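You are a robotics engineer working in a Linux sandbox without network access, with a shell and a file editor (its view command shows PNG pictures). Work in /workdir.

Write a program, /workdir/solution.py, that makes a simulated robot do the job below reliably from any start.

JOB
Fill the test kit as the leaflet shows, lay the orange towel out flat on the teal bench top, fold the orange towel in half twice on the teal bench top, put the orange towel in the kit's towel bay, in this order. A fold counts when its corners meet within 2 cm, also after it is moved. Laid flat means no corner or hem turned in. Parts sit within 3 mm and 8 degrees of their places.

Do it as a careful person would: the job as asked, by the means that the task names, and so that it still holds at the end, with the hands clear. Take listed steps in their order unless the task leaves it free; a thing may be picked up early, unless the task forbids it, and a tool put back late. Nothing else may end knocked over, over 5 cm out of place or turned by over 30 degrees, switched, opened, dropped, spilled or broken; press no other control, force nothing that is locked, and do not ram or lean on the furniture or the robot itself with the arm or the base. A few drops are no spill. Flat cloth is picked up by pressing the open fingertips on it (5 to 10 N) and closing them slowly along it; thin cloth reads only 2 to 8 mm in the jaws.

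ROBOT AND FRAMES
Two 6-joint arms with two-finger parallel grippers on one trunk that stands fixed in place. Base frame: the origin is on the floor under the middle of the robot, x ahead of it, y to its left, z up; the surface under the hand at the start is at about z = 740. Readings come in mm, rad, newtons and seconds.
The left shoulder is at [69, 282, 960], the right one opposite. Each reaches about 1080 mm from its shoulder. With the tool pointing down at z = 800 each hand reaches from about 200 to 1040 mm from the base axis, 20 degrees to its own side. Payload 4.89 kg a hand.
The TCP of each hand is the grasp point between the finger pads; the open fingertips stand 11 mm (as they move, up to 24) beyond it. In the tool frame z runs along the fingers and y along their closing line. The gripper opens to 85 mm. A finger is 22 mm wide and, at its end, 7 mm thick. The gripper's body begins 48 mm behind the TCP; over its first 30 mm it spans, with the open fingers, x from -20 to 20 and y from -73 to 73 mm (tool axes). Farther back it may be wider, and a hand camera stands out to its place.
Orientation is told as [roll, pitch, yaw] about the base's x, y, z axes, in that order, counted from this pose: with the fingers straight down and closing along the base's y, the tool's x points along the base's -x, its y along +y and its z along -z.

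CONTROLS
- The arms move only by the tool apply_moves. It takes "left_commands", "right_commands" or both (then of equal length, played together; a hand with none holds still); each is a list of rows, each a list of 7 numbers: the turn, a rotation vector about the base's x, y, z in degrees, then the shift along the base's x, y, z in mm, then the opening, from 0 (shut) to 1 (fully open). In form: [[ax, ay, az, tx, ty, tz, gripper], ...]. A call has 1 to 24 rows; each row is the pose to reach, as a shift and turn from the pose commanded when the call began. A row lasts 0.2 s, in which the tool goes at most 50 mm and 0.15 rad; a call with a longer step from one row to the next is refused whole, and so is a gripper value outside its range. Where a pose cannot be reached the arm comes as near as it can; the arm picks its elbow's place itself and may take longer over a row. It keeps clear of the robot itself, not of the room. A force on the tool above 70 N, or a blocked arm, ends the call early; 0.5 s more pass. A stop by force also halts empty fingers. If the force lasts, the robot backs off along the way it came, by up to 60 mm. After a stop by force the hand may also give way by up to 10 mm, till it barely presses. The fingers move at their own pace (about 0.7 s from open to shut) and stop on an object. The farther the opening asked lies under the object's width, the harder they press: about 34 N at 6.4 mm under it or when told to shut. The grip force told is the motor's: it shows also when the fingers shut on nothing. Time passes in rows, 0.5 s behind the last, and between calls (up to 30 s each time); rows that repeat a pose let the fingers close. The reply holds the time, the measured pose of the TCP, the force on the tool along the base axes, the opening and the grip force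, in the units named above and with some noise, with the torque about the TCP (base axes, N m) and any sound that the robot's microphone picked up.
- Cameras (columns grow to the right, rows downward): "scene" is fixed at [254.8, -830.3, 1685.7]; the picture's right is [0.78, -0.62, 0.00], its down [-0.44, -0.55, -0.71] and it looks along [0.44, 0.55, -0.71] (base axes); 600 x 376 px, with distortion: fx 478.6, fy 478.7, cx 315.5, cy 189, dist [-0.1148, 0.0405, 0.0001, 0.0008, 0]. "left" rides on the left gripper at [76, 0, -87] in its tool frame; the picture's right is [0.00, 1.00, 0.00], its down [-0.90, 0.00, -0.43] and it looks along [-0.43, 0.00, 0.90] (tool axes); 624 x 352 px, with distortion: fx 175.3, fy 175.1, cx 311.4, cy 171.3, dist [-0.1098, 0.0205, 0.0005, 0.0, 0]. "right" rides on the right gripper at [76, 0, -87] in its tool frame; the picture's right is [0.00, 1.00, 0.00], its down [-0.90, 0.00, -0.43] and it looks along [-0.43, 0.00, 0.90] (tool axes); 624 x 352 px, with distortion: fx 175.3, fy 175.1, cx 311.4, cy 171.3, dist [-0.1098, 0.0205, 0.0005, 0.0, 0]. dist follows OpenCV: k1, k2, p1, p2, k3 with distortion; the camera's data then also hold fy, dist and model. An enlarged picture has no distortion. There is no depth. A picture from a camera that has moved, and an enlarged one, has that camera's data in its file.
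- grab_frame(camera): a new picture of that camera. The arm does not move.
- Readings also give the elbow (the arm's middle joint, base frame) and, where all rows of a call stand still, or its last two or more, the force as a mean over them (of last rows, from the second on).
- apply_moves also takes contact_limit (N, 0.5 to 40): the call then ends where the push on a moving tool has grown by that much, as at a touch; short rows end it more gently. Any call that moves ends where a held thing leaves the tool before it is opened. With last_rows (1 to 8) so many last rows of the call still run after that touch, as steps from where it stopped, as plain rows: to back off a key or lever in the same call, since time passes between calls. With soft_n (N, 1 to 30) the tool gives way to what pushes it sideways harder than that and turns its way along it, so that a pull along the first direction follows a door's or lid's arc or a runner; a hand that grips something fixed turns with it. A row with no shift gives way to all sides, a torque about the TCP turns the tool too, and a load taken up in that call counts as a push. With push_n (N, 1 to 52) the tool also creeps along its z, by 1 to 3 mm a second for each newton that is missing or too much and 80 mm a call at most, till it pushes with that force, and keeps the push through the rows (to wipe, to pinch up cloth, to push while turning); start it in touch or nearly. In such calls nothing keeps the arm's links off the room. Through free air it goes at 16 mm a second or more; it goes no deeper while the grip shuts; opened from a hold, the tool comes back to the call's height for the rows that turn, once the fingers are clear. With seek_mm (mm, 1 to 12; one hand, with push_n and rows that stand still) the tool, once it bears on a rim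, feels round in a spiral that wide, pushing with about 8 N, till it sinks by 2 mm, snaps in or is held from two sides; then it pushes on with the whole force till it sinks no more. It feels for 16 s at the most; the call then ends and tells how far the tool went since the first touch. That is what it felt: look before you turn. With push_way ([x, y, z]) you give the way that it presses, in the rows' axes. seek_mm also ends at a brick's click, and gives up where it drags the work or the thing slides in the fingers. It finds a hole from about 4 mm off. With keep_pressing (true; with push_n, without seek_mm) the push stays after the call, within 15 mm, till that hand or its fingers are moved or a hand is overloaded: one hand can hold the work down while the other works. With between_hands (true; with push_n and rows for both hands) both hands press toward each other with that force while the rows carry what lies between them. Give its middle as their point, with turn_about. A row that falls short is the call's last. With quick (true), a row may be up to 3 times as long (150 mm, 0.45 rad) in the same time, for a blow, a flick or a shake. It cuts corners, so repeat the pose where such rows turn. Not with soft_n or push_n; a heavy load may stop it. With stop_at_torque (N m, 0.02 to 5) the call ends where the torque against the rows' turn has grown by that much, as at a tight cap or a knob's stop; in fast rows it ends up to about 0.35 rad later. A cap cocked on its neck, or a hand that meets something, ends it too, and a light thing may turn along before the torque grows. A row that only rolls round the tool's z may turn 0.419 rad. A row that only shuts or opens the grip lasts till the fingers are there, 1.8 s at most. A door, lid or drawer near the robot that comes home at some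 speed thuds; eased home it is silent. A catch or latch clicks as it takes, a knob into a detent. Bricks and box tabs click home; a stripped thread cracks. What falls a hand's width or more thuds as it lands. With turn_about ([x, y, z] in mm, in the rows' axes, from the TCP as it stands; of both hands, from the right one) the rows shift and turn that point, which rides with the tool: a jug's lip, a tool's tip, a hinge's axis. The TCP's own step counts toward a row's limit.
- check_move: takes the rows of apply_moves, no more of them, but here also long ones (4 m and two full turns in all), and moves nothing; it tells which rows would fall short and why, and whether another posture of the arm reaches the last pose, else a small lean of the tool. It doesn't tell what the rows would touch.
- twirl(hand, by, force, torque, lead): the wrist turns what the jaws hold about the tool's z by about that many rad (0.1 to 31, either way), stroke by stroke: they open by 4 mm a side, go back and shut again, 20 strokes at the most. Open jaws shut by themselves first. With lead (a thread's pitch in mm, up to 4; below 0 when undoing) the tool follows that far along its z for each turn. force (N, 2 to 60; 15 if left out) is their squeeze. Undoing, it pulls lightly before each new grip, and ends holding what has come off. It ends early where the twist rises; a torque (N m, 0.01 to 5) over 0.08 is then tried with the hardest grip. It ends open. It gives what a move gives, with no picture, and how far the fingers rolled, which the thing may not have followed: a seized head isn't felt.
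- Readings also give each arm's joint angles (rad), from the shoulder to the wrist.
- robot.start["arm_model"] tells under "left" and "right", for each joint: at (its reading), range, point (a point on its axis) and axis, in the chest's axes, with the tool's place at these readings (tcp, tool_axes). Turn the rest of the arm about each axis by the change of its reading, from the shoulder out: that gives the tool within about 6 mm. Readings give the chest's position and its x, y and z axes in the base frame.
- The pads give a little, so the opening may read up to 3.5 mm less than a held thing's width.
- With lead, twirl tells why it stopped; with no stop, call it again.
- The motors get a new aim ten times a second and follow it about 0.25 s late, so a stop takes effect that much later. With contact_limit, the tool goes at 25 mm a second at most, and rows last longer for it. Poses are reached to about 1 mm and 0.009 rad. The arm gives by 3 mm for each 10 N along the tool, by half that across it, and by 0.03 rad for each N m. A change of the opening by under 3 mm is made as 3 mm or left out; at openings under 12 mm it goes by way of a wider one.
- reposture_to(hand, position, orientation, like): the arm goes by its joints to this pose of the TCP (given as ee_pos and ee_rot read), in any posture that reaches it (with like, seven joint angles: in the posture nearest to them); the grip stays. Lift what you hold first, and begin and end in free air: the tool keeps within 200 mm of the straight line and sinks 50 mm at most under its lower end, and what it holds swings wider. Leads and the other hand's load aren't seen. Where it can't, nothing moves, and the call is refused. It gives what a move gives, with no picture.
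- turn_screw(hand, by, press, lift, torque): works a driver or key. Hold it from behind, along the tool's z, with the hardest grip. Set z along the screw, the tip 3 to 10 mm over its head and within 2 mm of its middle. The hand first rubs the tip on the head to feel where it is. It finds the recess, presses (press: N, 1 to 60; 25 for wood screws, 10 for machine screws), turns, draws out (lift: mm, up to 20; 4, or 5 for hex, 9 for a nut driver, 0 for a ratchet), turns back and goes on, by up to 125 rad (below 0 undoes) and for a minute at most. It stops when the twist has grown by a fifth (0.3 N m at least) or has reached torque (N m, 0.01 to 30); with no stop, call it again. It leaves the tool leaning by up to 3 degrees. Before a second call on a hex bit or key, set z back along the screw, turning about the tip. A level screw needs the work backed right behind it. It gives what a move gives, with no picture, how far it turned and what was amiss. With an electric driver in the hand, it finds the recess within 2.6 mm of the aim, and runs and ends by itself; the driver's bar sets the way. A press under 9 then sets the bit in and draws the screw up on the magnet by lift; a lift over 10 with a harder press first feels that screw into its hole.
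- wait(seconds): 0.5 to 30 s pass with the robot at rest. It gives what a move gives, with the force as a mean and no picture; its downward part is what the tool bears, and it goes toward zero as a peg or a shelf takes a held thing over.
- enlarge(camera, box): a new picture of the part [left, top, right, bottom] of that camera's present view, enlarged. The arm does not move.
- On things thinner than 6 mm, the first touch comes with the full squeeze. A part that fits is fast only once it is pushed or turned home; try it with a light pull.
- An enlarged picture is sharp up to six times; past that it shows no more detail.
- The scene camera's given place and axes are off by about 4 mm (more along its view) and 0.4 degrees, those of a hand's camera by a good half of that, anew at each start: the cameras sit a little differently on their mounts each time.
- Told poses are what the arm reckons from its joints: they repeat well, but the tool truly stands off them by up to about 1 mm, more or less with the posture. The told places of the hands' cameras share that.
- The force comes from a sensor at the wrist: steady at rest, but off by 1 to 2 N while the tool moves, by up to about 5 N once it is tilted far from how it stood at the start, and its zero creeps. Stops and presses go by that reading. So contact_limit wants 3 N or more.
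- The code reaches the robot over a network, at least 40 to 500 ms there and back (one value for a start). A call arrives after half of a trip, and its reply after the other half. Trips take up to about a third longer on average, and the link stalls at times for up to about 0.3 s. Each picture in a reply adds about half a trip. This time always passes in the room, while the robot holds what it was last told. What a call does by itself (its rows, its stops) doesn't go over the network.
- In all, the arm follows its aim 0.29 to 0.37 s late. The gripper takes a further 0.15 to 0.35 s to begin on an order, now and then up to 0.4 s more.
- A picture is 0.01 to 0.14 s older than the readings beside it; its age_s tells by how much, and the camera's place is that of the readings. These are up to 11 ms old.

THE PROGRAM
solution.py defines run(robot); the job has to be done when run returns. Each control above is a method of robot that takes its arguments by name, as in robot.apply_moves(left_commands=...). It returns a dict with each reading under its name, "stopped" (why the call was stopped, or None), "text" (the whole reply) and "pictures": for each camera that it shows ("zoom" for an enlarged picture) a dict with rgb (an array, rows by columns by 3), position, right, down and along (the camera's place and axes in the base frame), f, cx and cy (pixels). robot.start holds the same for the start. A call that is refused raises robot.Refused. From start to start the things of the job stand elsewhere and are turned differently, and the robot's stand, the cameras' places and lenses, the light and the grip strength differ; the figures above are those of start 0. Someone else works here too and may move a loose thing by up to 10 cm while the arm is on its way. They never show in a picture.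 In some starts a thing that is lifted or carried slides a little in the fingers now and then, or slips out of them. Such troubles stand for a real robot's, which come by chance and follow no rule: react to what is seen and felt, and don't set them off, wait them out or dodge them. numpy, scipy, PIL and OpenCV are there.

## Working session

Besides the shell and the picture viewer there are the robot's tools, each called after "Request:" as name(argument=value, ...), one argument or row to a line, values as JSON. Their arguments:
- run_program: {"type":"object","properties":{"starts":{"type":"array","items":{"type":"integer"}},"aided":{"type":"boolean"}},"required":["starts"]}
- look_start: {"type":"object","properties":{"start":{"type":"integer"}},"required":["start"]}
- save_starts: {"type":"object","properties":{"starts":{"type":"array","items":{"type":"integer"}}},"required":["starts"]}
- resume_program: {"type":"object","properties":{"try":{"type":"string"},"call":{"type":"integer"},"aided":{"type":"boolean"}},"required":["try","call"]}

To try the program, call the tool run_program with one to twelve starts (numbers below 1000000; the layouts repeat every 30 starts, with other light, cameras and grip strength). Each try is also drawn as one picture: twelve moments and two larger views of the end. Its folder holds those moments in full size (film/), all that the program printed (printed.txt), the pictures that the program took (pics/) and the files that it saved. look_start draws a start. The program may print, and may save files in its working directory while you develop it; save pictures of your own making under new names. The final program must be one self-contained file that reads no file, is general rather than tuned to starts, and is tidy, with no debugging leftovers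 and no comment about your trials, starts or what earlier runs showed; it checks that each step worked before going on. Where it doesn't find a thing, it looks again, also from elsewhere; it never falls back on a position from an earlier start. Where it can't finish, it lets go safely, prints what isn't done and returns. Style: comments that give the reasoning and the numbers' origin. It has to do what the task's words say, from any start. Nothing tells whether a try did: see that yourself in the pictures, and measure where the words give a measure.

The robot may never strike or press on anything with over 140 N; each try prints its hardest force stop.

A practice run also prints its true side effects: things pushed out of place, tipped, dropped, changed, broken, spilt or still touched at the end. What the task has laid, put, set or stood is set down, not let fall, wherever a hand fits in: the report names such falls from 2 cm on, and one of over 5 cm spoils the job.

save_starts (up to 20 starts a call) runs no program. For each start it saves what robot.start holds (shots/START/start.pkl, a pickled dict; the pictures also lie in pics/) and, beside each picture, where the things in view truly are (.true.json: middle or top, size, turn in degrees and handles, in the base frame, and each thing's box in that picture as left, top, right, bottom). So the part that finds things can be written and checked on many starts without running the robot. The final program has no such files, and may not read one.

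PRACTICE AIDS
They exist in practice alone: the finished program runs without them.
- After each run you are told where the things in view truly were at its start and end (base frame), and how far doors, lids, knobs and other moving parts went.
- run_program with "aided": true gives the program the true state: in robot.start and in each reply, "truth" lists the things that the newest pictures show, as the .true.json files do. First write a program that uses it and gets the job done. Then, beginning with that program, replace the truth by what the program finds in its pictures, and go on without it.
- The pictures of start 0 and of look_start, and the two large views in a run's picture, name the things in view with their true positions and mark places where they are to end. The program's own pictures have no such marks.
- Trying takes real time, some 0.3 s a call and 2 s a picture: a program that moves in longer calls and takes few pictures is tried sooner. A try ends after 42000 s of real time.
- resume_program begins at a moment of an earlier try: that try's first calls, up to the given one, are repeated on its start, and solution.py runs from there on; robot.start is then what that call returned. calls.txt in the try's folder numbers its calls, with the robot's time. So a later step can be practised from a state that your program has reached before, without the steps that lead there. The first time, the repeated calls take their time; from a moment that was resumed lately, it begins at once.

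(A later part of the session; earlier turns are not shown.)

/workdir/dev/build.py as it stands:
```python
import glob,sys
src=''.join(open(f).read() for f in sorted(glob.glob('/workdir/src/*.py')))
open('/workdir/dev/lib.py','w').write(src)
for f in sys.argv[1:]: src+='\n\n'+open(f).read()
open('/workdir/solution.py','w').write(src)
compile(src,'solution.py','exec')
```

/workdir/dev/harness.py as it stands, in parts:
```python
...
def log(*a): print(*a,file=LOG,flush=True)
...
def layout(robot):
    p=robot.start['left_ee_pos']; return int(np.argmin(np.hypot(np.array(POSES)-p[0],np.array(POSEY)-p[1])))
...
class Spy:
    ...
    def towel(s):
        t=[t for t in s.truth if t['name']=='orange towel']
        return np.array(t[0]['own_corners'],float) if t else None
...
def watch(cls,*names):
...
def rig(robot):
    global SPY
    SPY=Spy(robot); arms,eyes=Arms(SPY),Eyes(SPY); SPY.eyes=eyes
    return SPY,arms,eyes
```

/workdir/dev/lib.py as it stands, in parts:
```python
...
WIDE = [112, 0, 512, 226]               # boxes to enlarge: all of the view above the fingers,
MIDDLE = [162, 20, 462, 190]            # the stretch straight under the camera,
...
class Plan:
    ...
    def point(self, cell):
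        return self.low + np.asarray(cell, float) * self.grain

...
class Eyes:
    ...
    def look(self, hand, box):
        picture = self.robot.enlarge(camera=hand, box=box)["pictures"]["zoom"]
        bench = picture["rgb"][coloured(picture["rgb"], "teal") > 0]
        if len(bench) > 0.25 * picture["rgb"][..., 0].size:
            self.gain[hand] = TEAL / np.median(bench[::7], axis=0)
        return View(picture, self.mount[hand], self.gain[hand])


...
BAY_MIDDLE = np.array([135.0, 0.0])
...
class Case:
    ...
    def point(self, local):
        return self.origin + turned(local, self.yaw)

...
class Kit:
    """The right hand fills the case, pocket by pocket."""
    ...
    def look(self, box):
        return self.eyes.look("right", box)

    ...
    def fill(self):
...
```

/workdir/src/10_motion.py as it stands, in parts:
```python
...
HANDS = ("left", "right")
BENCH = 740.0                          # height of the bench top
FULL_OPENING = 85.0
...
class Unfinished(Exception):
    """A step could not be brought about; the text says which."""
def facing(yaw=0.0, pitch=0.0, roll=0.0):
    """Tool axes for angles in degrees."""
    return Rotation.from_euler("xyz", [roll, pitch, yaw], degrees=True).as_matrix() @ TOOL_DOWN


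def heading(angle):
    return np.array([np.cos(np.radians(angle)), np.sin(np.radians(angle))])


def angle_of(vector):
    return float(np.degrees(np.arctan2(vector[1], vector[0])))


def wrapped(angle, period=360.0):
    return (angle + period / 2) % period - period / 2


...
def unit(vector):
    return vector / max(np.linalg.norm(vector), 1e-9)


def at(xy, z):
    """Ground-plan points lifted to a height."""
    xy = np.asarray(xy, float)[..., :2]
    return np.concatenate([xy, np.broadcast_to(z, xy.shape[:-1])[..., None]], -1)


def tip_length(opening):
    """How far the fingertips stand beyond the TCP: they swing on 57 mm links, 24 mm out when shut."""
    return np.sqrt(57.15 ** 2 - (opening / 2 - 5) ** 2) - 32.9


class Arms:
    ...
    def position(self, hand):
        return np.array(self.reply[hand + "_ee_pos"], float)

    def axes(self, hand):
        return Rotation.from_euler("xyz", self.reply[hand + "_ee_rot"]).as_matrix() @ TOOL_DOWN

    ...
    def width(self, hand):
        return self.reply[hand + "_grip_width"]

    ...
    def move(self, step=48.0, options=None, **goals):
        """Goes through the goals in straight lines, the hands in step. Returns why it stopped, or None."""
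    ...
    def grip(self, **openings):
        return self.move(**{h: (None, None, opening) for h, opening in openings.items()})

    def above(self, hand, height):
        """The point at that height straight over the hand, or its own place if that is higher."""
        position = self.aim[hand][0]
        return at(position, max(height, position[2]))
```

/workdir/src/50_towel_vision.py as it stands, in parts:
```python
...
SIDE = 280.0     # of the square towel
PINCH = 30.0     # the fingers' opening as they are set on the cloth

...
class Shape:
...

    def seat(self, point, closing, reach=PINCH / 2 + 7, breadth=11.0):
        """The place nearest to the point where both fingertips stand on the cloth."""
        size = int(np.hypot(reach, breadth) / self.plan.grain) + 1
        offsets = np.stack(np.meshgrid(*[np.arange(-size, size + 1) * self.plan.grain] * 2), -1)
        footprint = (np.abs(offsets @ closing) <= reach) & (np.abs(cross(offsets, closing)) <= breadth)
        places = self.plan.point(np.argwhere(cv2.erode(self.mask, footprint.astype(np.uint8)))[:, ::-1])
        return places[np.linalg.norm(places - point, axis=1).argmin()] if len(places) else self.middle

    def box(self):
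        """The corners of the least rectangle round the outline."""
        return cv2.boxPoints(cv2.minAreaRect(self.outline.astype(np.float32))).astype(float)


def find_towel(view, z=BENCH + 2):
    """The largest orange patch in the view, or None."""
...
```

View /workdir/out/a.png

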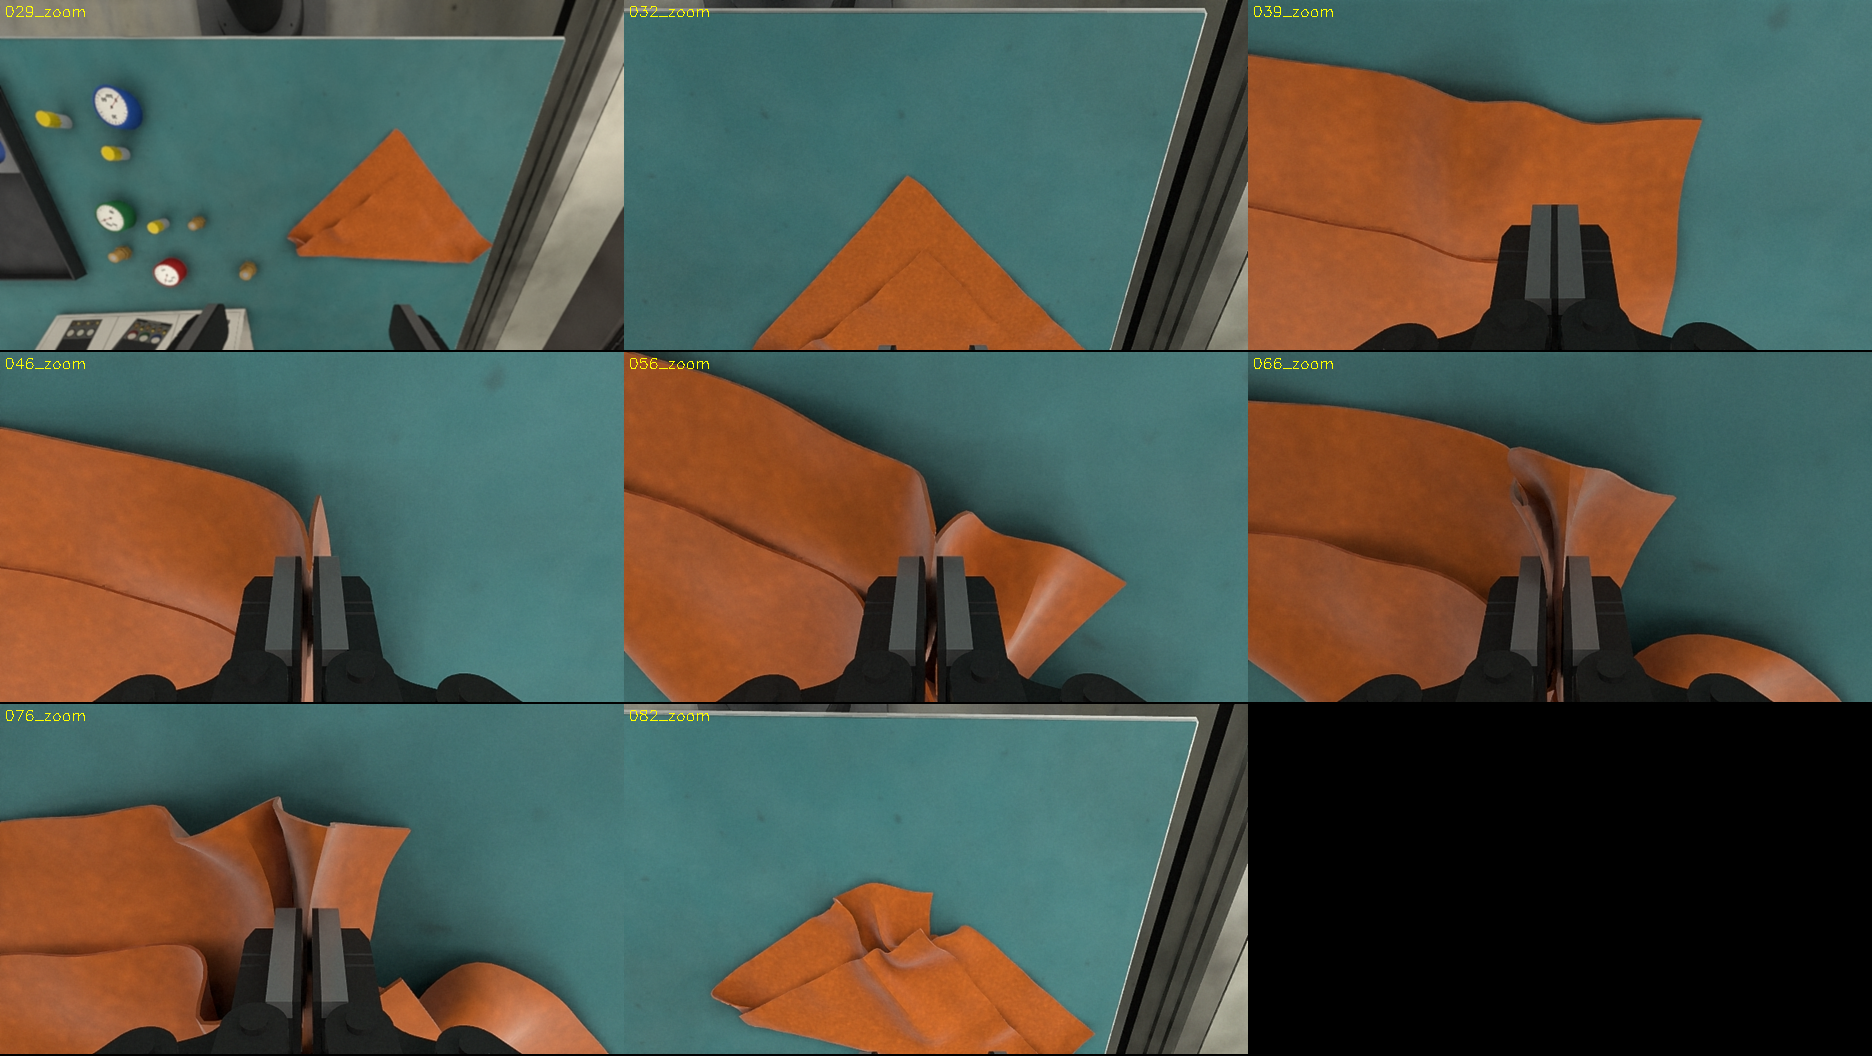

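```bash
cd /workdir
sed -i 's/^PINCH = 30.0 /PINCH = 46.0 /; s/def seat(self, point, closing, reach=PINCH \/ 2 + 7, breadth=11.0)/def seat(self, point, closing, reach, breadth=10.0)/' src/50_towel_vision.py
cat > src/60_towel.py <<'E'


# ---------------------------------------------------------------- spreading and folding the towel

TIPS_DOWN = BENCH + tip_length(0)   # the TCP's height when the shut fingertips touch the bench
SIDES = {"left": 1.0, "right": -1.0}
PUSH = 8


def spare_reach(hand, point):
    """How much farther out the arm could hold the tool upright: it swings about x = 60, y = +-420, its two long
    links measure 813 mm together, and the wrist adds 100 mm along the arm and 127 across."""
    most = np.hypot(np.sqrt(813.0 ** 2 - (point[2] - 718.0) ** 2) + 100.0, 127.0)
    return most - np.hypot(point[0] - 60.0, point[1] - 420.0 * SIDES[hand])


class Towel:
    def __init__(self, arms, eyes, kit):
        self.arms, self.eyes, self.kit = arms, eyes, kit
        self.front = kit.case.origin[0] - 126
        self.lane = max(kit.case.origin[1] + 430, 0)
        self.last_seen = kit.case.origin + (50, 565)

    def parked(self, hand, beside):
        side = SIDES[hand]
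        return np.array([450, side * max(side * beside + 330, 330), 1050])

    def observe(self):
        for _ in range(3):
            post = at(self.last_seen + (15, 0), 1080)
            hand = max(HANDS, key=lambda h: spare_reach(h, post))
            self.arms.move(**{h: [(self.arms.above(h, 860), None, None),
                                  (post if h == hand else self.parked(h, post[1]), facing(), FULL_OPENING)]
                              for h in HANDS})
            shape = find_towel(self.eyes.look(hand, WIDE))
            if shape is None:
                raise Unfinished("the towel is not to be seen")
            self.last_seen = shape.middle
            if shape.whole:
                break
        return shape

    def hover(self, places, yaws, opening):
        goals = {h: (at(places[h], TIPS_DOWN + 90), facing(yaws[h]), opening) for h in places}
        for h in set(HANDS) - set(places):
            goals[h] = (self.parked(h, next(iter(places.values()))[1]), facing(), None)
        return not self.arms.move(**goals)

    def pinch(self, places, opening, shifts=None):
        z = TIPS_DOWN + 7
        self.arms.move(**{h: (at(p, z), None, None) for h, p in places.items()})
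        parts = [0, *np.linspace(0, 1, 7)[1:]]
        self.arms.move(options={"push_n": PUSH}, **{
            h: [(at(p + (shifts[h] * part if shifts else 0), z), None, opening * (1 - part)) for part in parts]
            for h, p in places.items()})
        self.arms.move(step=12, **{h: (self.arms.above(h, TIPS_DOWN + 22), None, 0) for h in places})
        if self.holding(places):
            return True
        self.let_go(places, opening)
        return False

    def holding(self, hands):
        return all(self.arms.width(h) > 0.5 for h in hands)

    def let_go(self, hands, opening, sweep=None):
        self.arms.grip(**{h: opening for h in hands})
        legs = {h: [] for h in hands}
        for h in hands:
            place = self.arms.aim[h][0]
            if sweep is not None:
                place = place + at(sweep, 3.0)
                legs[h].append((place, None, None))
            legs[h].append((at(place, TIPS_DOWN + 75), None, None))
        self.arms.move(step=20, **legs)

    def follow(self, stations, **settings):
        return self.arms.move(**{h: [station[h] for station in stations] for h in stations[0]}, **settings)

    def spread(self, shape, first, second, opening):
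        options = []
        for points in ((first, second), (second, first)):
            turn = wrapped(angle_of(points[0] - points[1]) - 90)
            places = {h: shape.seat(p, heading(turn), opening / 2 + 6) for h, p in zip(HANDS, points)}
            room = min(spare_reach(h, at(p, TIPS_DOWN + 120)) for h, p in places.items())
            if abs(turn) < 112 and room > 10:
                options.append((min(room, 80) - abs(turn), turn, places))
        if not options:
            return False
        _, turn, places = max(options, key=lambda option: option[0])
        # The cameras point outward, but never toward the leaflet.
        offsets = {h: 90 * side if abs(turn - 90 * side) > 135 else -90 * side for h, side in SIDES.items()}

        def abreast(middle, span, height, turn=0.0):
            return {h: (at(middle + side * span / 2 * heading(90 + turn), TIPS_DOWN + height),
                        facing(turn + offsets[h]), None) for h, side in SIDES.items()}

        middle, span = (places["left"] + places["right"]) / 2, np.linalg.norm(places["left"] - places["right"])
        way = 1.0 if (middle - shape.middle) @ heading(turn) > -20 else -1.0
        if not self.hover(places, {h: turn + offsets[h] for h in HANDS}, opening):
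            return False
        if not self.pinch(places, opening):
            return True
        start = np.array([self.front + (175 - 165 * way), self.lane])
        lifted = middle + (start - middle) * 0.2
        self.follow([abreast(lifted + (start - lifted) * part, span - 8, 130 + 160 * min(1.5 * part, 1), turn * (1 - part))
                     for part in (0, 0.33, 0.67, 1)])
        if self.holding(HANDS):
            self.follow([abreast(start, 1.3 * SIDE, 290)], step=4, options={"contact_limit": 3})
            span = np.linalg.norm(self.arms.position("left") - self.arms.position("right"))
        # The wider the span, the less hangs below it: 255 mm from a hem, 200 from the diagonal.
        depth = np.interp(span, [255, 330], [255, 205])
        travel = 300 if way > 0 else 290
        path = [(0, depth + 15), (0.5 * travel, 0.7 * depth), (travel - 25, 25), (travel, 5)]
        self.follow([abreast(start + (way * x, 0), span - 8, z) for x, z in path], step=35)
        self.let_go(HANDS, opening + 8)
        self.last_seen = np.array([self.front + 180, self.lane])
        return True

    def drag(self, shape, point, opening):
        """Brings the towel within reach of both hands, trailing it out to its length."""
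        closing = unit(shape.middle - point)
        hand = max(HANDS, key=lambda h: spare_reach(h, at(point, 900)))
        places = {hand: shape.seat(point, closing, opening / 2 + 6)}
        self.hover(places, {hand: wrapped(angle_of(closing) - 90, 180)}, opening)
        if not self.pinch(places, opening):
            return
        x, y = self.front + 170, self.lane
        path = [(x, y + 330, 350), (x, y + 120, 240), (x, y - 130, 30), (x, y - 160, 5)]
        other = "right" if hand == "left" else "left"
        self.arms.move(**{hand: (at(places[hand], TIPS_DOWN + 220), None, None),
                          other: (self.parked(other, y - 160 * SIDES[hand]), None, None)})
        self.arms.move(step=40, **{hand: [(np.array([x, y, TIPS_DOWN + z]), facing(), None) for x, y, z in path]})
        self.let_go([hand], opening + 8)
        self.last_seen = np.array([x, self.lane])

    def turn_over(self, places, way, travel, shifts):
        """Carries the pinched edge along an arc onto the opposite one."""
        axis = np.array([-way[1], way[0], 0.0])
        starts = {h: (p + shifts[h], self.arms.aim[h][1]) for h, p in places.items()}
        if not self.pinch(places, PINCH, shifts):
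            return False
        stations = []
        for part in np.linspace(0, 1, 11)[2:]:
            tilt = Rotation.from_rotvec(axis * np.radians(LEAN) * part).as_matrix()
            stations.append({h: (at(p + way * travel * (1 - np.cos(np.pi * part)) / 2,
                                    BENCH + 9 + 0.42 * travel * np.sin(np.pi * part)) - tilt @ axes[:, 2] * tip_length(0),
                                 tilt @ axes, None) for h, (p, axes) in starts.items()})
        self.follow(stations, step=30)
        self.eyes.look(list(places)[0], [212, 100, 412, 236])
        self.let_go(places, PINCH if LEAN == 0 else 25, way * SWEEP if SWEEP else None)
        return True

    def first_fold(self, shape):
        corners = shape.box()
        edges = [(corners[k], corners[(k + 1) % 4]) for k in range(4)]
        a, b = sorted(max(edges, key=lambda e: e[0][0] + e[1][0]), key=lambda p: -p[1])
        way = unit(corners.mean(0) - (a + b) / 2)
        length = 2 * np.linalg.norm(corners.mean(0) - (a + b) / 2)
        inset = PINCH / 2 + 10
        turn = angle_of(a - b) - 90
        hem = unit(b - a)
        if ALONG:
            places = {"left": a + hem * inset + way * 16, "right": b - hem * inset + way * 16}
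            self.hover(places, {h: turn for h in HANDS}, PINCH)
            return self.turn_over(places, way, length - 50, {h: hem * side * PINCH / 2 for h, side in SIDES.items()})
        places = {"left": a + hem * 18 + way * inset, "right": b - hem * 18 + way * inset}
        self.hover(places, {h: turn - 90 * side for h, side in SIDES.items()}, PINCH)
        return self.turn_over(places, way, length - 2 * inset - PINCH, {h: way * PINCH / 2 for h in HANDS})

    def second_fold(self, shape):
        corners = shape.box()
        edges = sorted([(corners[k], corners[(k + 1) % 4]) for k in range(4)], key=lambda e: np.linalg.norm(e[0] - e[1]))
        a, b = max(edges[:2], key=lambda e: e[0][1] + e[1][1])
        way = unit(corners.mean(0) - (a + b) / 2)
        length = 2 * np.linalg.norm(corners.mean(0) - (a + b) / 2)
        inset = PINCH / 2 + 14
        places = {"right": (a + b) / 2 + way * inset}
        self.hover(places, {"right": wrapped(angle_of(way) - 90, 180)}, PINCH)
        return self.turn_over(places, way, length - 2 * inset - PINCH, {"right": way * PINCH / 2})

    def stow(self, shape):
        corners = shape.box()
        edges = [(corners[k], corners[(k + 1) % 4]) for k in range(4)]
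        a, b = min(edges, key=lambda e: e[0][1] + e[1][1])
        way = unit(corners.mean(0) - (a + b) / 2)
        length = 2 * np.linalg.norm(corners.mean(0) - (a + b) / 2)
        opening = PINCH + 10
        inset = opening / 2 + 16
        places = {"right": (a + b) / 2 + way * inset}
        self.hover(places, {"right": wrapped(angle_of(way) - 90, 180)}, opening)
        if not self.pinch(places, opening):
            return False
        case = self.kit.case
        end = length / 2 - inset
        depth = length - inset - opening / 2
        self.arms.move(step=30, right=[(at(places["right"] + way * 20, TIPS_DOWN + depth + 70), None, None)])
        self.eyes.look("right", [187, 80, 437, 260])
        path = [(60, depth + 70), (60, depth + 8), (20, depth - 15), (-end + 35, 35), (-end + 20, 12)]
        self.arms.move(step=30, right=[(at(case.point(BAY_MIDDLE + (0, y)), TIPS_DOWN + 4 + z), facing(case.yaw), None)
                                       for y, z in path])
        self.let_go(["right"], opening)
        return True
E
cat > dev/x2.py <<'E'
def run(robot):
    global PINCH,LEAN,SWEEP,ALONG,PUSH
    spy,arms,eyes=rig(robot); L=layout(robot); v=L%12
    watch(Towel,'observe','spread','drag','pinch','let_go','first_fold','second_fold','stow')
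    watch(Kit,'calibrate','survey','approach','take','aim_at_pocket','insert','is_seated')
    LEAN=[0,25][v%2]; SWEEP=[0,70][v//2%2]; PINCH=[42.,50.,46.][v//4]; ALONG=v>=8; PUSH=[7,10,8][v%3]
    log('variant',v,'lean',LEAN,'sweep',SWEEP,'pinch',PINCH,'along',ALONG,'push',PUSH)
    try:
        arms.move(left=(np.array([480,470,1080.]),facing(),None))
        kit=Kit(arms,eyes); kit.fill()
        T=Towel(arms,eyes,kit); log('front',T.front,'lane',T.lane)
        if hasattr(robot,'check_move'):
            for sh in ([0,0,0,10,0,0,1],[0,0,0,900,0,0,1]): log('CHECK',{k:x for k,x in spy.check_move(left_commands=[sh]).items() if k!='truth'})
        for it in range(6):
            sh=T.observe(); C=spy.towel()
            log('area',round(sh.area/SIDE**2,2),[(t.place.round().tolist(),round(t.angle),round(float(t.blunt),1)) for t in sh.tips])
            d=np.array([np.linalg.norm(sh.outline-c[:2],axis=1).min() for c in C])
            side=np.linalg.norm(C-np.roll(C,-1,0),axis=1)
            if d.max()<9 and side.min()>0.9*SIDE and sh.area>0.93*SIDE**2: log('FLAT',it); print('flat after',it); break
            if it==5: print('not flat'); return
            bad=[d[k]+(30 if min(np.linalg.norm(C[k]-C[j]) for j in range(4) if j!=k)<25 else 0) for k in range(4)]
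            pairs=[(bad[k]+bad[(k+1)%4]+0.3*max(SIDE-side[k],0)+0.1*abs(C[k,0]-C[(k+1)%4,0]),k) for k in range(4) if max(bad[k],bad[(k+1)%4])<22 and side[k]>200]
            if pairs:
                k=min(pairs)[1]; log('PAIR',k); a,b=C[k,:2],C[(k+1)%4,:2]; w=PINCH
            else:
                a,b=max(((a,b) for a in sh.tips for b in sh.tips),key=lambda p:np.linalg.norm(p[0].place-p[1].place)); a,b=a.place,b.place; w=55
            if np.linalg.norm(a-b)<170 or not T.spread(sh,a,b,w): T.drag(sh,min(a,b,key=lambda p:p[1]),55)
        for step in (T.first_fold,T.second_fold,T.stow):
            for k in range(2):
                ok=step(sh)
                if ok and step==T.stow: break
                sh=T.observe()
                if ok: break
                PINCH+=8
        arms.move(right=(at(kit.case.point(BAY_MIDDLE),1000),facing(),85)); eyes.look('right',MIDDLE)
    except Exception: log(traceback.format_exc()); print('ERR')
E
python3 dev/build.py dev/harness.py dev/x2.py && python3 dev/mock.py 3 9 6 12
```

```text
flat after 2
mock time 108 state 5
flat after 2
mock time 109 state 5
flat after 2
mock time 107 state 5
flat after 2
mock time 107 state 5
```

Request:
run_program(
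  starts=[0,1,2,3,4,5,6,7,8,9,10,11],
  aided=true,
)

```text
start 0: the program ran to its end; ended at 351 s after 179 calls; force stops 0; side effects: none; picture: runs/012_start0/film.png
truly, at the start (base frame, mm): blue test gauge middle [508.0, 44.0, 755.0], turned -125.0 degrees; green test gauge middle [410.0, -153.0, 755.0], turned -144.0 degrees; red test gauge middle [662.0, -26.0, 755.0], turned -79.0 degrees; small test adapter middle [653.0, 70.0, 756.0], turned -102.0 degrees; test coupling middle [500.0, -47.0, 758.0], turned 111.0 degrees; medium test adapter middle [533.0, -139.0, 756.0], turned -115.0 degrees; test coupling middle [682.0, -179.0, 758.0], turned -141.0 degrees; large test adapter middle [685.0, -119.0, 756.0], turned 107.0 degrees; test coupling middle [589.0, -114.0, 758.0], turned 39.0 degrees; orange towel middle [544.0, 254.0, 754.0], its own corners [[600.0, 275.0, 741.0], [654.0, 211.0, 745.0], [461.0, 249.0, 741.0], [454.0, 353.0, 741.0]], 34% lying open; teal bench top top [700.0, -20.0, 740.0], turned -90.0 degrees; kit's towel bay top [622.0, -345.0, 744.0], turned -90.0 degrees; test kit leaflet middle [898.0, -186.0, 873.0], turned -90.0 degrees; test kit case middle [558.0, -345.0, 754.0], turned -90.0 degrees
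truly, at the end (base frame, mm): blue test gauge middle [487.0, -276.0, 767.0], turned -93.0 degrees; green test gauge middle [487.0, -344.0, 767.0], turned -92.0 degrees; red test gauge middle [487.0, -413.0, 767.0], turned -93.0 degrees; small test adapter middle [421.0, -292.0, 768.0], turned -88.0 degrees; test coupling middle [422.0, -260.0, 770.0], turned 110.0 degrees; medium test adapter middle [422.0, -359.0, 768.0], turned -147.0 degrees; test coupling middle [422.0, -327.0, 770.0], turned -139.0 degrees; large test adapter middle [422.0, -426.0, 768.0], turned 91.0 degrees; test coupling middle [422.0, -392.0, 770.0], turned 79.0 degrees; orange towel middle [651.0, 35.0, 749.0], its own corners [[621.0, -65.0, 743.0], [717.0, -106.0, 748.0], [609.0, 73.0, 741.0], [622.0, 222.0, 741.0]], 40% lying open; teal bench top top [700.0, -20.0, 740.0], turned -90.0 degrees; kit's towel bay top [622.0, -345.0, 744.0], turned -90.0 degrees; test kit case middle [558.0, -345.0, 754.0], turned -90.0 degrees; test kit leaflet middle [898.0, -186.0, 873.0], turned -90.0 degrees
not flat

start 1: the program ran to its end; ended at 294 s after 162 calls; force stops 0; side effects: none; picture: runs/012_start1/film.png
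truly, at the start (base frame, mm): blue test gauge middle [652.0, 85.0, 755.0], turned 90.0 degrees; green test gauge middle [481.0, -119.0, 755.0], turned 121.0 degrees; red test gauge middle [544.0, -23.0, 755.0], turned -175.0 degrees; small test adapter middle [346.0, 92.0, 756.0], turned -11.0 degrees; test coupling middle [366.0, -61.0, 758.0], turned 129.0 degrees; medium test adapter middle [457.0, 152.0, 756.0], turned -38.0 degrees; test coupling middle [673.0, -120.0, 758.0], turned 51.0 degrees; large test adapter middle [436.0, -20.0, 756.0], turned -87.0 degrees; test coupling middle [429.0, 61.0, 758.0], turned 89.0 degrees; orange towel middle [522.0, 233.0, 755.0], its own corners [[570.0, 243.0, 741.0], [613.0, 189.0, 746.0], [436.0, 221.0, 741.0], [513.0, 322.0, 744.0]], 30% lying open; teal bench top top [650.0, 30.0, 740.0], turned -90.0 degrees; kit's towel bay top [572.0, -295.0, 744.0], turned -90.0 degrees; test kit leaflet middle [830.0, -134.0, 873.0], turned -88.0 degrees; test kit case middle [508.0, -295.0, 754.0], turned -90.0 degrees
truly, at the end (base frame, mm): blue test gauge middle [437.0, -226.0, 767.0], turned -92.0 degrees; green test gauge middle [437.0, -295.0, 767.0], turned -89.0 degrees; red test gauge middle [438.0, -363.0, 767.0], turned -92.0 degrees; small test adapter middle [373.0, -243.0, 768.0], turned 27.0 degrees; test coupling middle [373.0, -343.0, 770.0], turned 129.0 degrees; medium test adapter middle [373.0, -311.0, 768.0], turned -29.0 degrees; test coupling middle [373.0, -277.0, 770.0], turned 49.0 degrees; large test adapter middle [374.0, -377.0, 768.0], turned -89.0 degrees; test coupling middle [373.0, -210.0, 770.0], turned 89.0 degrees; orange towel middle [516.0, 210.0, 750.0], its own corners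 [[601.0, 218.0, 741.0], [647.0, 192.0, 749.0], [406.0, 130.0, 741.0], [384.0, 331.0, 741.0]], 53% lying open; teal bench top top [650.0, 30.0, 740.0], turned -90.0 degrees; kit's towel bay top [572.0, -295.0, 744.0], turned -90.0 degrees; test kit case middle [508.0, -295.0, 754.0], turned -90.0 degrees
not flat

start 2: the program ran to its end; ended at 325 s after 177 calls; force stops 0; side effects: none; picture: runs/012_start2/film.png
truly, at the start (base frame, mm): blue test gauge middle [578.0, -77.0, 755.0], turned 122.0 degrees; green test gauge middle [658.0, -162.0, 755.0], turned -70.0 degrees; red test gauge middle [707.0, -72.0, 755.0], turned -17.0 degrees; small test adapter middle [604.0, 123.0, 756.0], turned -89.0 degrees; test coupling middle [493.0, -144.0, 758.0], turned -46.0 degrees; medium test adapter middle [532.0, 9.0, 756.0], turned 16.0 degrees; test coupling middle [629.0, 22.0, 758.0], turned 11.0 degrees; large test adapter middle [432.0, -47.0, 756.0], turned -84.0 degrees; test coupling middle [635.0, 73.0, 758.0], turned 38.0 degrees; orange towel middle [518.0, 266.0, 756.0], its own corners [[581.0, 296.0, 741.0], [634.0, 237.0, 749.0], [456.0, 250.0, 741.0], [427.0, 374.0, 744.0]], 39% lying open; teal bench top top [700.0, -20.0, 740.0], turned -90.0 degrees; kit's towel bay top [622.0, -345.0, 744.0], turned -90.0 degrees; test kit case middle [558.0, -345.0, 754.0], turned -90.0 degrees; test kit leaflet middle [903.0, -209.0, 873.0], turned -87.0 degrees
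truly, at the end (base frame, mm): blue test gauge middle [487.0, -277.0, 767.0], turned -92.0 degrees; green test gauge middle [487.0, -346.0, 767.0], turned -89.0 degrees; red test gauge middle [488.0, -414.0, 767.0], turned -90.0 degrees; small test adapter middle [422.0, -293.0, 768.0], turned -92.0 degrees; test coupling middle [423.0, -394.0, 770.0], turned -46.0 degrees; medium test adapter middle [422.0, -360.0, 768.0], turned 30.0 degrees; test coupling middle [422.0, -327.0, 770.0], turned 11.0 degrees; large test adapter middle [422.0, -428.0, 768.0], turned -88.0 degrees; test coupling middle [421.0, -261.0, 770.0], turned 38.0 degrees; orange towel middle [508.0, 101.0, 744.0], its own corners [[645.0, 248.0, 744.0], [653.0, -41.0, 741.0], [392.0, -40.0, 741.0], [369.0, 229.0, 755.0]], 85% lying open; teal bench top top [700.0, -20.0, 740.0], turned -90.0 degrees; kit's towel bay top [622.0, -345.0, 744.0], turned -90.0 degrees; test kit case middle [558.0, -345.0, 754.0], turned -90.0 degrees
not flat

start 3: the program ran to its end; ended at 398 s after 187 calls; force stops 0; side effects: none; picture: runs/012_start3/film.png
truly, at the start (base frame, mm): blue test gauge middle [688.0, -179.0, 755.0], turned -108.0 degrees; green test gauge middle [569.0, -178.0, 755.0], turned 5.0 degrees; red test gauge middle [601.0, -274.0, 755.0], turned 57.0 degrees; small test adapter middle [809.0, -110.0, 756.0], turned -131.0 degrees; test coupling middle [798.0, -241.0, 758.0], turned 157.0 degrees; medium test adapter middle [470.0, -295.0, 756.0], turned -24.0 degrees; test coupling middle [473.0, -30.0, 758.0], turned -33.0 degrees; large test adapter middle [795.0, -163.0, 756.0], turned -92.0 degrees; test coupling middle [593.0, -27.0,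 758.0], turned 95.0 degrees; orange towel middle [568.0, 126.0, 755.0], its own corners [[624.0, 176.0, 741.0], [682.0, 121.0, 765.0], [490.0, 68.0, 741.0], [459.0, 184.0, 741.0]], 40% lying open; teal bench top top [750.0, -120.0, 740.0], turned -90.0 degrees; kit's towel bay top [672.0, -445.0, 744.0], turned -90.0 degrees; test kit case middle [608.0, -445.0, 754.0], turned -90.0 degrees
truly, at the end (base frame, mm): blue test gauge middle [540.0, -377.0, 767.0], turned -90.0 degrees; green test gauge middle [538.0, -444.0, 767.0], turned -88.0 degrees; red test gauge middle [537.0, -512.0, 767.0], turned -89.0 degrees; small test adapter middle [474.0, -390.0, 768.0], turned -149.0 degrees; test coupling middle [472.0, -492.0, 770.0], turned 153.0 degrees; medium test adapter middle [473.0, -459.0, 768.0], turned -32.0 degrees; test coupling middle [474.0, -425.0, 770.0], turned -32.0 degrees; large test adapter middle [471.0, -525.0, 768.0], turned -92.0 degrees; test coupling middle [475.0, -360.0, 770.0], turned 96.0 degrees; orange towel middle [707.0, -5.0, 753.0], its own corners [[708.0, -114.0, 763.0], [674.0, -72.0, 743.0], [613.0, -17.0, 741.0], [752.0, 113.0, 741.0]], 32% lying open; teal bench top top [750.0, -120.0, 740.0], turned -90.0 degrees; kit's towel bay top [673.0, -449.0, 744.0], turned -92.0 degrees; test kit case middle [609.0, -447.0, 754.0], turned -92.0 degrees
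not flat

start 4: the program ran to its end; ended at 324 s after 169 calls; force stops 0; side effects: none; picture: runs/012_start4/film.png
truly, at the start (base frame, mm): blue test gauge middle [656.0, -119.0, 755.0], turned 16.0 degrees; green test gauge middle [528.0, -83.0, 755.0], turned -138.0 degrees; red test gauge middle [543.0, 32.0, 755.0], turned 65.0 degrees; small test adapter middle [368.0, -9.0, 756.0], turned 133.0 degrees; test coupling middle [377.0, 61.0, 758.0], turned -124.0 degrees; medium test adapter middle [377.0, -83.0, 756.0], turned 130.0 degrees; test coupling middle [662.0, -31.0, 758.0], turned 139.0 degrees; large test adapter middle [665.0, -196.0, 756.0], turned 72.0 degrees; test coupling middle [440.0, 16.0, 758.0], turned -30.0 degrees; orange towel middle [427.0, 246.0, 753.0], its own corners [[481.0, 307.0, 741.0], [555.0, 262.0, 755.0], [341.0, 159.0, 741.0], [312.0, 299.0, 742.0]], 43% lying open; teal bench top top [600.0, -20.0, 740.0], turned -90.0 degrees; kit's towel bay top [522.0, -345.0, 744.0], turned -90.0 degrees; test kit leaflet middle [813.0, -195.0, 873.0], turned -90.0 degrees; test kit case middle [458.0, -345.0, 754.0], turned -90.0 degrees
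truly, at the end (base frame, mm): blue test gauge middle [387.0, -276.0, 767.0], turned -88.0 degrees; green test gauge middle [387.0, -344.0, 767.0], turned -92.0 degrees; red test gauge middle [387.0, -414.0, 767.0], turned -88.0 degrees; small test adapter middle [322.0, -293.0, 768.0], turned 149.0 degrees; test coupling middle [322.0, -327.0, 770.0], turned -122.0 degrees; medium test adapter middle [321.0, -359.0, 768.0], turned 149.0 degrees; test coupling middle [322.0, -260.0, 770.0], turned 139.0 degrees; large test adapter middle [322.0, -426.0, 768.0], turned 92.0 degrees; test coupling middle [321.0, -393.0, 770.0], turned 19.0 degrees; orange towel middle [419.0, 78.0, 744.0], its own corners [[352.0, 240.0, 741.0], [516.0, 207.0, 741.0], [500.0, -82.0, 741.0], [257.0, -28.0, 741.0]], 79% lying open; teal bench top top [600.0, -20.0, 740.0], turned -90.0 degrees; kit's towel bay top [522.0, -345.0, 744.0], turned -90.0 degrees; test kit case middle [458.0, -345.0, 754.0], turned -90.0 degrees; test kit leaflet middle [813.0, -195.0, 873.0], turned -90.0 degrees
not flat

start 5: the program ran to its end; ended at 317 s after 174 calls; force stops 0; side effects: none; picture: runs/012_start5/film.png
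truly, at the start (base frame, mm): blue test gauge middle [538.0, 10.0, 755.0], turned 173.0 degrees; green test gauge middle [493.0, 103.0, 755.0], turned -23.0 degrees; red test gauge middle [685.0, 30.0, 755.0], turned -93.0 degrees; small test adapter middle [793.0, 110.0, 756.0], turned -55.0 degrees; test coupling middle [754.0, -7.0, 758.0], turned -62.0 degrees; medium test adapter middle [649.0, 118.0, 756.0], turned 121.0 degrees; test coupling middle [802.0, 34.0, 758.0], turned 118.0 degrees; large test adapter middle [639.0, -78.0, 756.0], turned -177.0 degrees; test coupling middle [758.0, -87.0, 758.0], turned 155.0 degrees; orange towel middle [639.0, 288.0, 755.0], its own corners [[692.0, 291.0, 741.0], [739.0, 235.0, 742.0], [552.0, 299.0, 741.0], [653.0, 374.0, 741.0]], 31% lying open; teal bench top top [750.0, 30.0, 740.0], turned -90.0 degrees; kit's towel bay top [672.0, -295.0, 744.0], turned -90.0 degrees; test kit case middle [608.0, -295.0, 754.0], turned -90.0 degrees; test kit leaflet middle [956.0, -96.0, 873.0], turned -87.0 degrees
truly, at the end (base frame, mm): blue test gauge middle [537.0, -227.0, 767.0], turned -94.0 degrees; green test gauge middle [537.0, -296.0, 767.0], turned -91.0 degrees; red test gauge middle [537.0, -363.0, 767.0], turned -91.0 degrees; small test adapter middle [472.0, -243.0, 768.0], turned -33.0 degrees; test coupling middle [472.0, -276.0, 770.0], turned -60.0 degrees; medium test adapter middle [473.0, -310.0, 768.0], turned 89.0 degrees; test coupling middle [472.0, -210.0, 770.0], turned 118.0 degrees; large test adapter middle [472.0, -376.0, 768.0], turned 151.0 degrees; test coupling middle [472.0, -342.0, 770.0], turned -153.0 degrees; orange towel middle [519.0, 120.0, 745.0], its own corners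 [[650.0, 237.0, 741.0], [615.0, -47.0, 741.0], [568.0, 36.0, 741.0], [434.0, 290.0, 741.0]], 65% lying open; teal bench top top [750.0, 30.0, 740.0], turned -90.0 degrees; kit's towel bay top [672.0, -295.0, 744.0], turned -90.0 degrees; test kit case middle [608.0, -295.0, 754.0], turned -90.0 degrees
not flat

start 6: the program ran to its end; ended at 344 s after 178 calls; force stops 0; side effects: none; picture: runs/012_start6/film.png
truly, at the start (base frame, mm): blue test gauge middle [443.0, 20.0, 755.0], turned -28.0 degrees; green test gauge middle [623.0, -169.0, 755.0], turned 123.0 degrees; red test gauge middle [363.0, -100.0, 755.0], turned -56.0 degrees; small test adapter middle [368.0, 0.0, 756.0], turned -1.0 degrees; test coupling middle [647.0, 52.0, 758.0], turned -92.0 degrees; medium test adapter middle [568.0, 85.0, 756.0], turned 58.0 degrees; test coupling middle [531.0, -78.0, 758.0], turned 7.0 degrees; large test adapter middle [527.0, -170.0, 756.0], turned 35.0 degrees; test coupling middle [588.0, -104.0, 758.0], turned -122.0 degrees; orange towel middle [457.0, 250.0, 759.0], its own corners [[507.0, 277.0, 741.0], [552.0, 219.0, 774.0], [363.0, 202.0, 741.0], [435.0, 330.0, 776.0]], 29% lying open; teal bench top top [650.0, -20.0, 740.0], turned -90.0 degrees; kit's towel bay top [572.0, -345.0, 744.0], turned -90.0 degrees; test kit leaflet middle [847.0, -227.0, 873.0], turned -88.0 degrees; test kit case middle [508.0, -345.0, 754.0], turned -90.0 degrees
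truly, at the end (base frame, mm): blue test gauge middle [437.0, -277.0, 767.0], turned -91.0 degrees; green test gauge middle [436.0, -343.0, 767.0], turned -91.0 degrees; red test gauge middle [435.0, -411.0, 767.0], turned -91.0 degrees; small test adapter middle [372.0, -290.0, 768.0], turned 29.0 degrees; test coupling middle [372.0, -259.0, 770.0], turned -93.0 degrees; medium test adapter middle [371.0, -357.0, 768.0], turned 89.0 degrees; test coupling middle [370.0, -390.0, 770.0], turned 46.0 degrees; large test adapter middle [370.0, -425.0, 768.0], turned 30.0 degrees; test coupling middle [371.0, -325.0, 770.0], turned -130.0 degrees; orange towel middle [455.0, 90.0, 744.0], its own corners [[550.0, 261.0, 741.0], [611.0, -19.0, 741.0], [336.0, -59.0, 752.0], [373.0, 132.0, 742.0]], 79% lying open; teal bench top top [650.0, -20.0, 740.0], turned -90.0 degrees; kit's towel bay top [571.0, -346.0, 744.0], turned -91.0 degrees; test kit case middle [507.0, -345.0, 754.0], turned -91.0 degrees
not flat

start 7: the program ran to its end; ended at 348 s after 180 calls; force stops 0; side effects: none; picture: runs/012_start7/film.png
truly, at the start (base frame, mm): blue test gauge middle [627.0, 0.0, 755.0], turned 179.0 degrees; green test gauge middle [728.0, 89.0, 755.0], turned 164.0 degrees; red test gauge middle [489.0, 105.0, 755.0], turned 92.0 degrees; small test adapter middle [430.0, 124.0, 756.0], turned 85.0 degrees; test coupling middle [722.0, 29.0, 758.0], turned -23.0 degrees; medium test adapter middle [604.0, 115.0, 756.0], turned 15.0 degrees; test coupling middle [601.0, 68.0, 758.0], turned -26.0 degrees; large test adapter middle [414.0, -106.0, 756.0], turned 156.0 degrees; test coupling middle [518.0, 46.0, 758.0], turned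 64.0 degrees; orange towel middle [524.0, 271.0, 756.0], its own corners [[575.0, 297.0, 741.0], [634.0, 261.0, 754.0], [441.0, 216.0, 741.0], [484.0, 356.0, 755.0]], 32% lying open; teal bench top top [700.0, 30.0, 740.0], turned -90.0 degrees; kit's towel bay top [622.0, -295.0, 744.0], turned -90.0 degrees; test kit case middle [558.0, -295.0, 754.0], turned -90.0 degrees; test kit leaflet middle [902.0, -118.0, 873.0], turned -88.0 degrees
truly, at the end (base frame, mm): blue test gauge middle [487.0, -228.0, 767.0], turned -91.0 degrees; green test gauge middle [486.0, -295.0, 767.0], turned -94.0 degrees; red test gauge middle [487.0, -364.0, 767.0], turned -90.0 degrees; small test adapter middle [422.0, -244.0, 768.0], turned 89.0 degrees; test coupling middle [422.0, -212.0, 770.0], turned -23.0 degrees; medium test adapter middle [422.0, -311.0, 768.0], turned 29.0 degrees; test coupling middle [421.0, -344.0, 770.0], turned -26.0 degrees; large test adapter middle [421.0, -378.0, 768.0], turned 151.0 degrees; test coupling middle [422.0, -278.0, 770.0], turned 69.0 degrees; orange towel middle [601.0, 117.0, 746.0], its own corners [[478.0, -4.0, 744.0], [651.0, -34.0, 744.0], [652.0, 247.0, 753.0], [500.0, 264.0, 741.0]], 57% lying open; teal bench top top [700.0, 30.0, 740.0], turned -90.0 degrees; kit's towel bay top [622.0, -295.0, 744.0], turned -90.0 degrees; test kit case middle [558.0, -295.0, 754.0], turned -90.0 degrees
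not flat

start 8: the program ran to its end; ended at 398 s after 177 calls; force stops 0; side effects: none; picture: runs/012_start8/film.png
truly, at the start (base frame, mm): blue test gauge middle [482.0, 67.0, 755.0], turned 17.0 degrees; green test gauge middle [659.0, -4.0, 755.0], turned -89.0 degrees; red test gauge middle [677.0, -151.0, 755.0], turned 83.0 degrees; small test adapter middle [826.0, -16.0, 756.0], turned 130.0 degrees; test coupling middle [483.0, -79.0, 758.0], turned -13.0 degrees; medium test adapter middle [805.0, -203.0, 756.0], turned -34.0 degrees; test coupling middle [574.0, 47.0, 758.0], turned -122.0 degrees; large test adapter middle [665.0, 105.0, 756.0], turned 4.0 degrees; test coupling middle [756.0, -137.0, 758.0], turned -154.0 degrees; orange towel middle [557.0, 245.0, 753.0], its own corners [[611.0, 255.0, 741.0], [658.0, 204.0, 743.0], [467.0, 221.0, 741.0], [535.0, 322.0, 747.0]], 33% lying open; teal bench top top [750.0, -20.0, 740.0], turned -90.0 degrees; kit's towel bay top [672.0, -345.0, 744.0], turned -90.0 degrees; test kit case middle [608.0, -345.0, 754.0], turned -90.0 degrees
truly, at the end (base frame, mm): blue test gauge middle [540.0, -277.0, 767.0], turned -90.0 degrees; green test gauge middle [538.0, -344.0, 767.0], turned -91.0 degrees; red test gauge middle [536.0, -412.0, 767.0], turned -88.0 degrees; small test adapter middle [475.0, -289.0, 768.0], turned 149.0 degrees; test coupling middle [471.0, -390.0, 770.0], turned -13.0 degrees; medium test adapter middle [473.0, -356.0, 768.0], turned -33.0 degrees; test coupling middle [476.0, -258.0, 770.0], turned -127.0 degrees; large test adapter middle [471.0, -424.0, 768.0], turned 30.0 degrees; test coupling middle [473.0, -324.0, 770.0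], turned -155.0 degrees; orange towel middle [503.0, 77.0, 747.0], its own corners [[667.0, 194.0, 741.0], [417.0, 192.0, 741.0], [400.0, -92.0, 741.0], [440.0, 129.0, 744.0]], 56% lying open; teal bench top top [750.0, -20.0, 740.0], turned -90.0 degrees; kit's towel bay top [672.0, -350.0, 744.0], turned -92.0 degrees; test kit case middle [608.0, -347.0, 754.0], turned -92.0 degrees
not flat

start 9: the program ran to its end; ended at 297 s after 175 calls; force stops 0; side effects: none; picture: runs/012_start9/film.png
truly, at the start (base frame, mm): blue test gauge middle [586.0, -121.0, 755.0], turned -35.0 degrees; green test gauge middle [571.0, 12.0, 755.0], turned 15.0 degrees; red test gauge middle [691.0, -105.0, 755.0], turned -44.0 degrees; small test adapter middle [705.0, 8.0, 756.0], turned 56.0 degrees; test coupling middle [660.0, -251.0, 758.0], turned -150.0 degrees; medium test adapter middle [500.0, -74.0, 756.0], turned -52.0 degrees; test coupling middle [784.0, -225.0, 758.0], turned 83.0 degrees; large test adapter middle [497.0, -10.0, 756.0], turned -95.0 degrees; test coupling middle [591.0, -203.0, 758.0], turned -119.0 degrees; orange towel middle [577.0, 217.0, 757.0], its own corners [[630.0, 221.0, 741.0], [674.0, 156.0, 748.0], [469.0, 214.0, 741.0], [553.0, 302.0, 755.0]], 31% lying open; teal bench top top [750.0, -70.0, 740.0], turned -90.0 degrees; kit's towel bay top [672.0, -395.0, 744.0], turned -90.0 degrees; test kit case middle [608.0, -395.0, 754.0], turned -90.0 degrees
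truly, at the end (base frame, mm): blue test gauge middle [537.0, -327.0, 767.0], turned -88.0 degrees; green test gauge middle [537.0, -395.0, 767.0], turned -86.0 degrees; red test gauge middle [537.0, -462.0, 767.0], turned -90.0 degrees; small test adapter middle [472.0, -342.0, 768.0], turned 34.0 degrees; test coupling middle [472.0, -443.0, 770.0], turned -151.0 degrees; medium test adapter middle [472.0, -410.0, 768.0], turned -31.0 degrees; test coupling middle [473.0, -311.0, 770.0], turned 83.0 degrees; large test adapter middle [473.0, -477.0, 768.0], turned -89.0 degrees; test coupling middle [473.0, -378.0, 770.0], turned -119.0 degrees; orange towel middle [656.0, 8.0, 745.0], its own corners [[562.0, -155.0, 746.0], [708.0, -114.0, 786.0], [647.0, 146.0, 743.0], [519.0, 125.0, 741.0]], 65% lying open; teal bench top top [750.0, -70.0, 740.0], turned -90.0 degrees; kit's towel bay top [672.0, -395.0, 744.0], turned -90.0 degrees; test kit case middle [608.0, -395.0, 754.0], turned -90.0 degrees; test kit leaflet middle [952.0, -152.0, 873.0], turned -86.0 degrees
not flat

start 10: the program ran to its end; ended at 355 s after 180 calls; force stops 0; side effects: none; picture: runs/012_start10/film.png
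truly, at the start (base frame, mm): blue test gauge middle [739.0, -122.0, 755.0], turned -118.0 degrees; green test gauge middle [754.0, 15.0, 755.0], turned 158.0 degrees; red test gauge middle [649.0, -86.0, 755.0], turned -151.0 degrees; small test adapter middle [582.0, -103.0, 756.0], turned 155.0 degrees; test coupling middle [479.0, -111.0, 758.0], turned 87.0 degrees; medium test adapter middle [523.0, -85.0, 756.0], turned 139.0 degrees; test coupling middle [476.0, -151.0, 758.0], turned -84.0 degrees; large test adapter middle [570.0, -164.0, 756.0], turned 73.0 degrees; test coupling middle [493.0, -195.0, 758.0], turned 14.0 degrees; orange towel middle [588.0, 197.0, 754.0], its own corners [[641.0, 210.0, 741.0], [693.0, 154.0, 745.0], [493.0, 188.0, 741.0], [575.0, 273.0, 745.0]], 33% lying open; teal bench top top [750.0, -20.0, 740.0], turned -90.0 degrees; kit's towel bay top [672.0, -345.0, 744.0], turned -90.0 degrees; test kit case middle [608.0, -345.0, 754.0], turned -90.0 degrees; test kit leaflet middle [944.0, -231.0, 873.0], turned -83.0 degrees
truly, at the end (base frame, mm): blue test gauge middle [539.0, -274.0, 767.0], turned -93.0 degrees; green test gauge middle [539.0, -343.0, 767.0], turned -91.0 degrees; red test gauge middle [538.0, -410.0, 767.0], turned -93.0 degrees; small test adapter middle [474.0, -290.0, 768.0], turned 147.0 degrees; test coupling middle [475.0, -258.0, 770.0], turned 97.0 degrees; medium test adapter middle [473.0, -357.0, 768.0], turned 148.0 degrees; test coupling middle [474.0, -323.0, 770.0], turned -85.0 degrees; large test adapter middle [473.0, -423.0, 768.0], turned 90.0 degrees; test coupling middle [473.0, -390.0, 770.0], turned 13.0 degrees; orange towel middle [537.0, 69.0, 747.0], its own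 corners [[633.0, 88.0, 741.0], [446.0, -48.0, 741.0], [417.0, 204.0, 741.0], [700.0, 155.0, 746.0]], 59% lying open; teal bench top top [750.0, -20.0, 740.0], turned -90.0 degrees; kit's towel bay top [673.0, -344.0, 744.0], turned -91.0 degrees; test kit case middle [609.0, -343.0, 754.0], turned -91.0 degrees
not flat

start 11: the program ran to its end; ended at 307 s after 165 calls; force stops 0; side effects: none; picture: runs/012_start11/film.png
truly, at the start (base frame, mm): blue test gauge middle [337.0, -27.0, 755.0], turned -151.0 degrees; green test gauge middle [566.0, -119.0, 755.0], turned -114.0 degrees; red test gauge middle [481.0, 24.0, 755.0], turned 85.0 degrees; small test adapter middle [571.0, -254.0, 756.0], turned -44.0 degrees; test coupling middle [591.0, -52.0, 758.0], turned -157.0 degrees; medium test adapter middle [331.0, -148.0, 756.0], turned 15.0 degrees; test coupling middle [445.0, -95.0, 758.0], turned -14.0 degrees; large test adapter middle [515.0, -247.0, 756.0], turned 86.0 degrees; test coupling middle [495.0, -134.0, 758.0], turned -37.0 degrees; orange towel middle [402.0, 125.0, 758.0], its own corners [[458.0, 141.0, 741.0], [507.0, 86.0, 765.0], [302.0, 96.0, 741.0], [382.0, 212.0, 765.0]], 31% lying open; teal bench top top [600.0, -70.0, 740.0], turned -90.0 degrees; kit's towel bay top [522.0, -395.0, 744.0], turned -90.0 degrees; test kit case middle [458.0, -395.0, 754.0], turned -90.0 degrees; test kit leaflet middle [764.0, -44.0, 873.0], turned -93.0 degrees
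truly, at the end (base frame, mm): blue test gauge middle [387.0, -328.0, 767.0], turned -94.0 degrees; green test gauge middle [388.0, -394.0, 767.0], turned -87.0 degrees; red test gauge middle [388.0, -463.0, 767.0], turned -87.0 degrees; small test adapter middle [322.0, -343.0, 768.0], turned -26.0 degrees; test coupling middle [323.0, -311.0, 770.0], turned -158.0 degrees; medium test adapter middle [323.0, -410.0, 768.0], turned 32.0 degrees; test coupling middle [323.0, -377.0, 770.0], turned -12.0 degrees; large test adapter middle [323.0, -477.0, 768.0], turned 92.0 degrees; test coupling middle [322.0, -443.0, 770.0], turned -33.0 degrees; orange towel middle [335.0, 26.0, 738.0], its own corners [[423.0, -152.0, 741.0], [247.0, -48.0, 646.0], [360.0, 152.0, 741.0], [497.0, 127.0, 741.0]], 76% lying open; teal bench top top [600.0, -70.0, 740.0], turned -90.0 degrees; kit's towel bay top [522.0, -395.0, 744.0], turned -90.0 degrees; test kit case middle [458.0, -395.0, 754.0], turned -90.0 degrees
not flat
```

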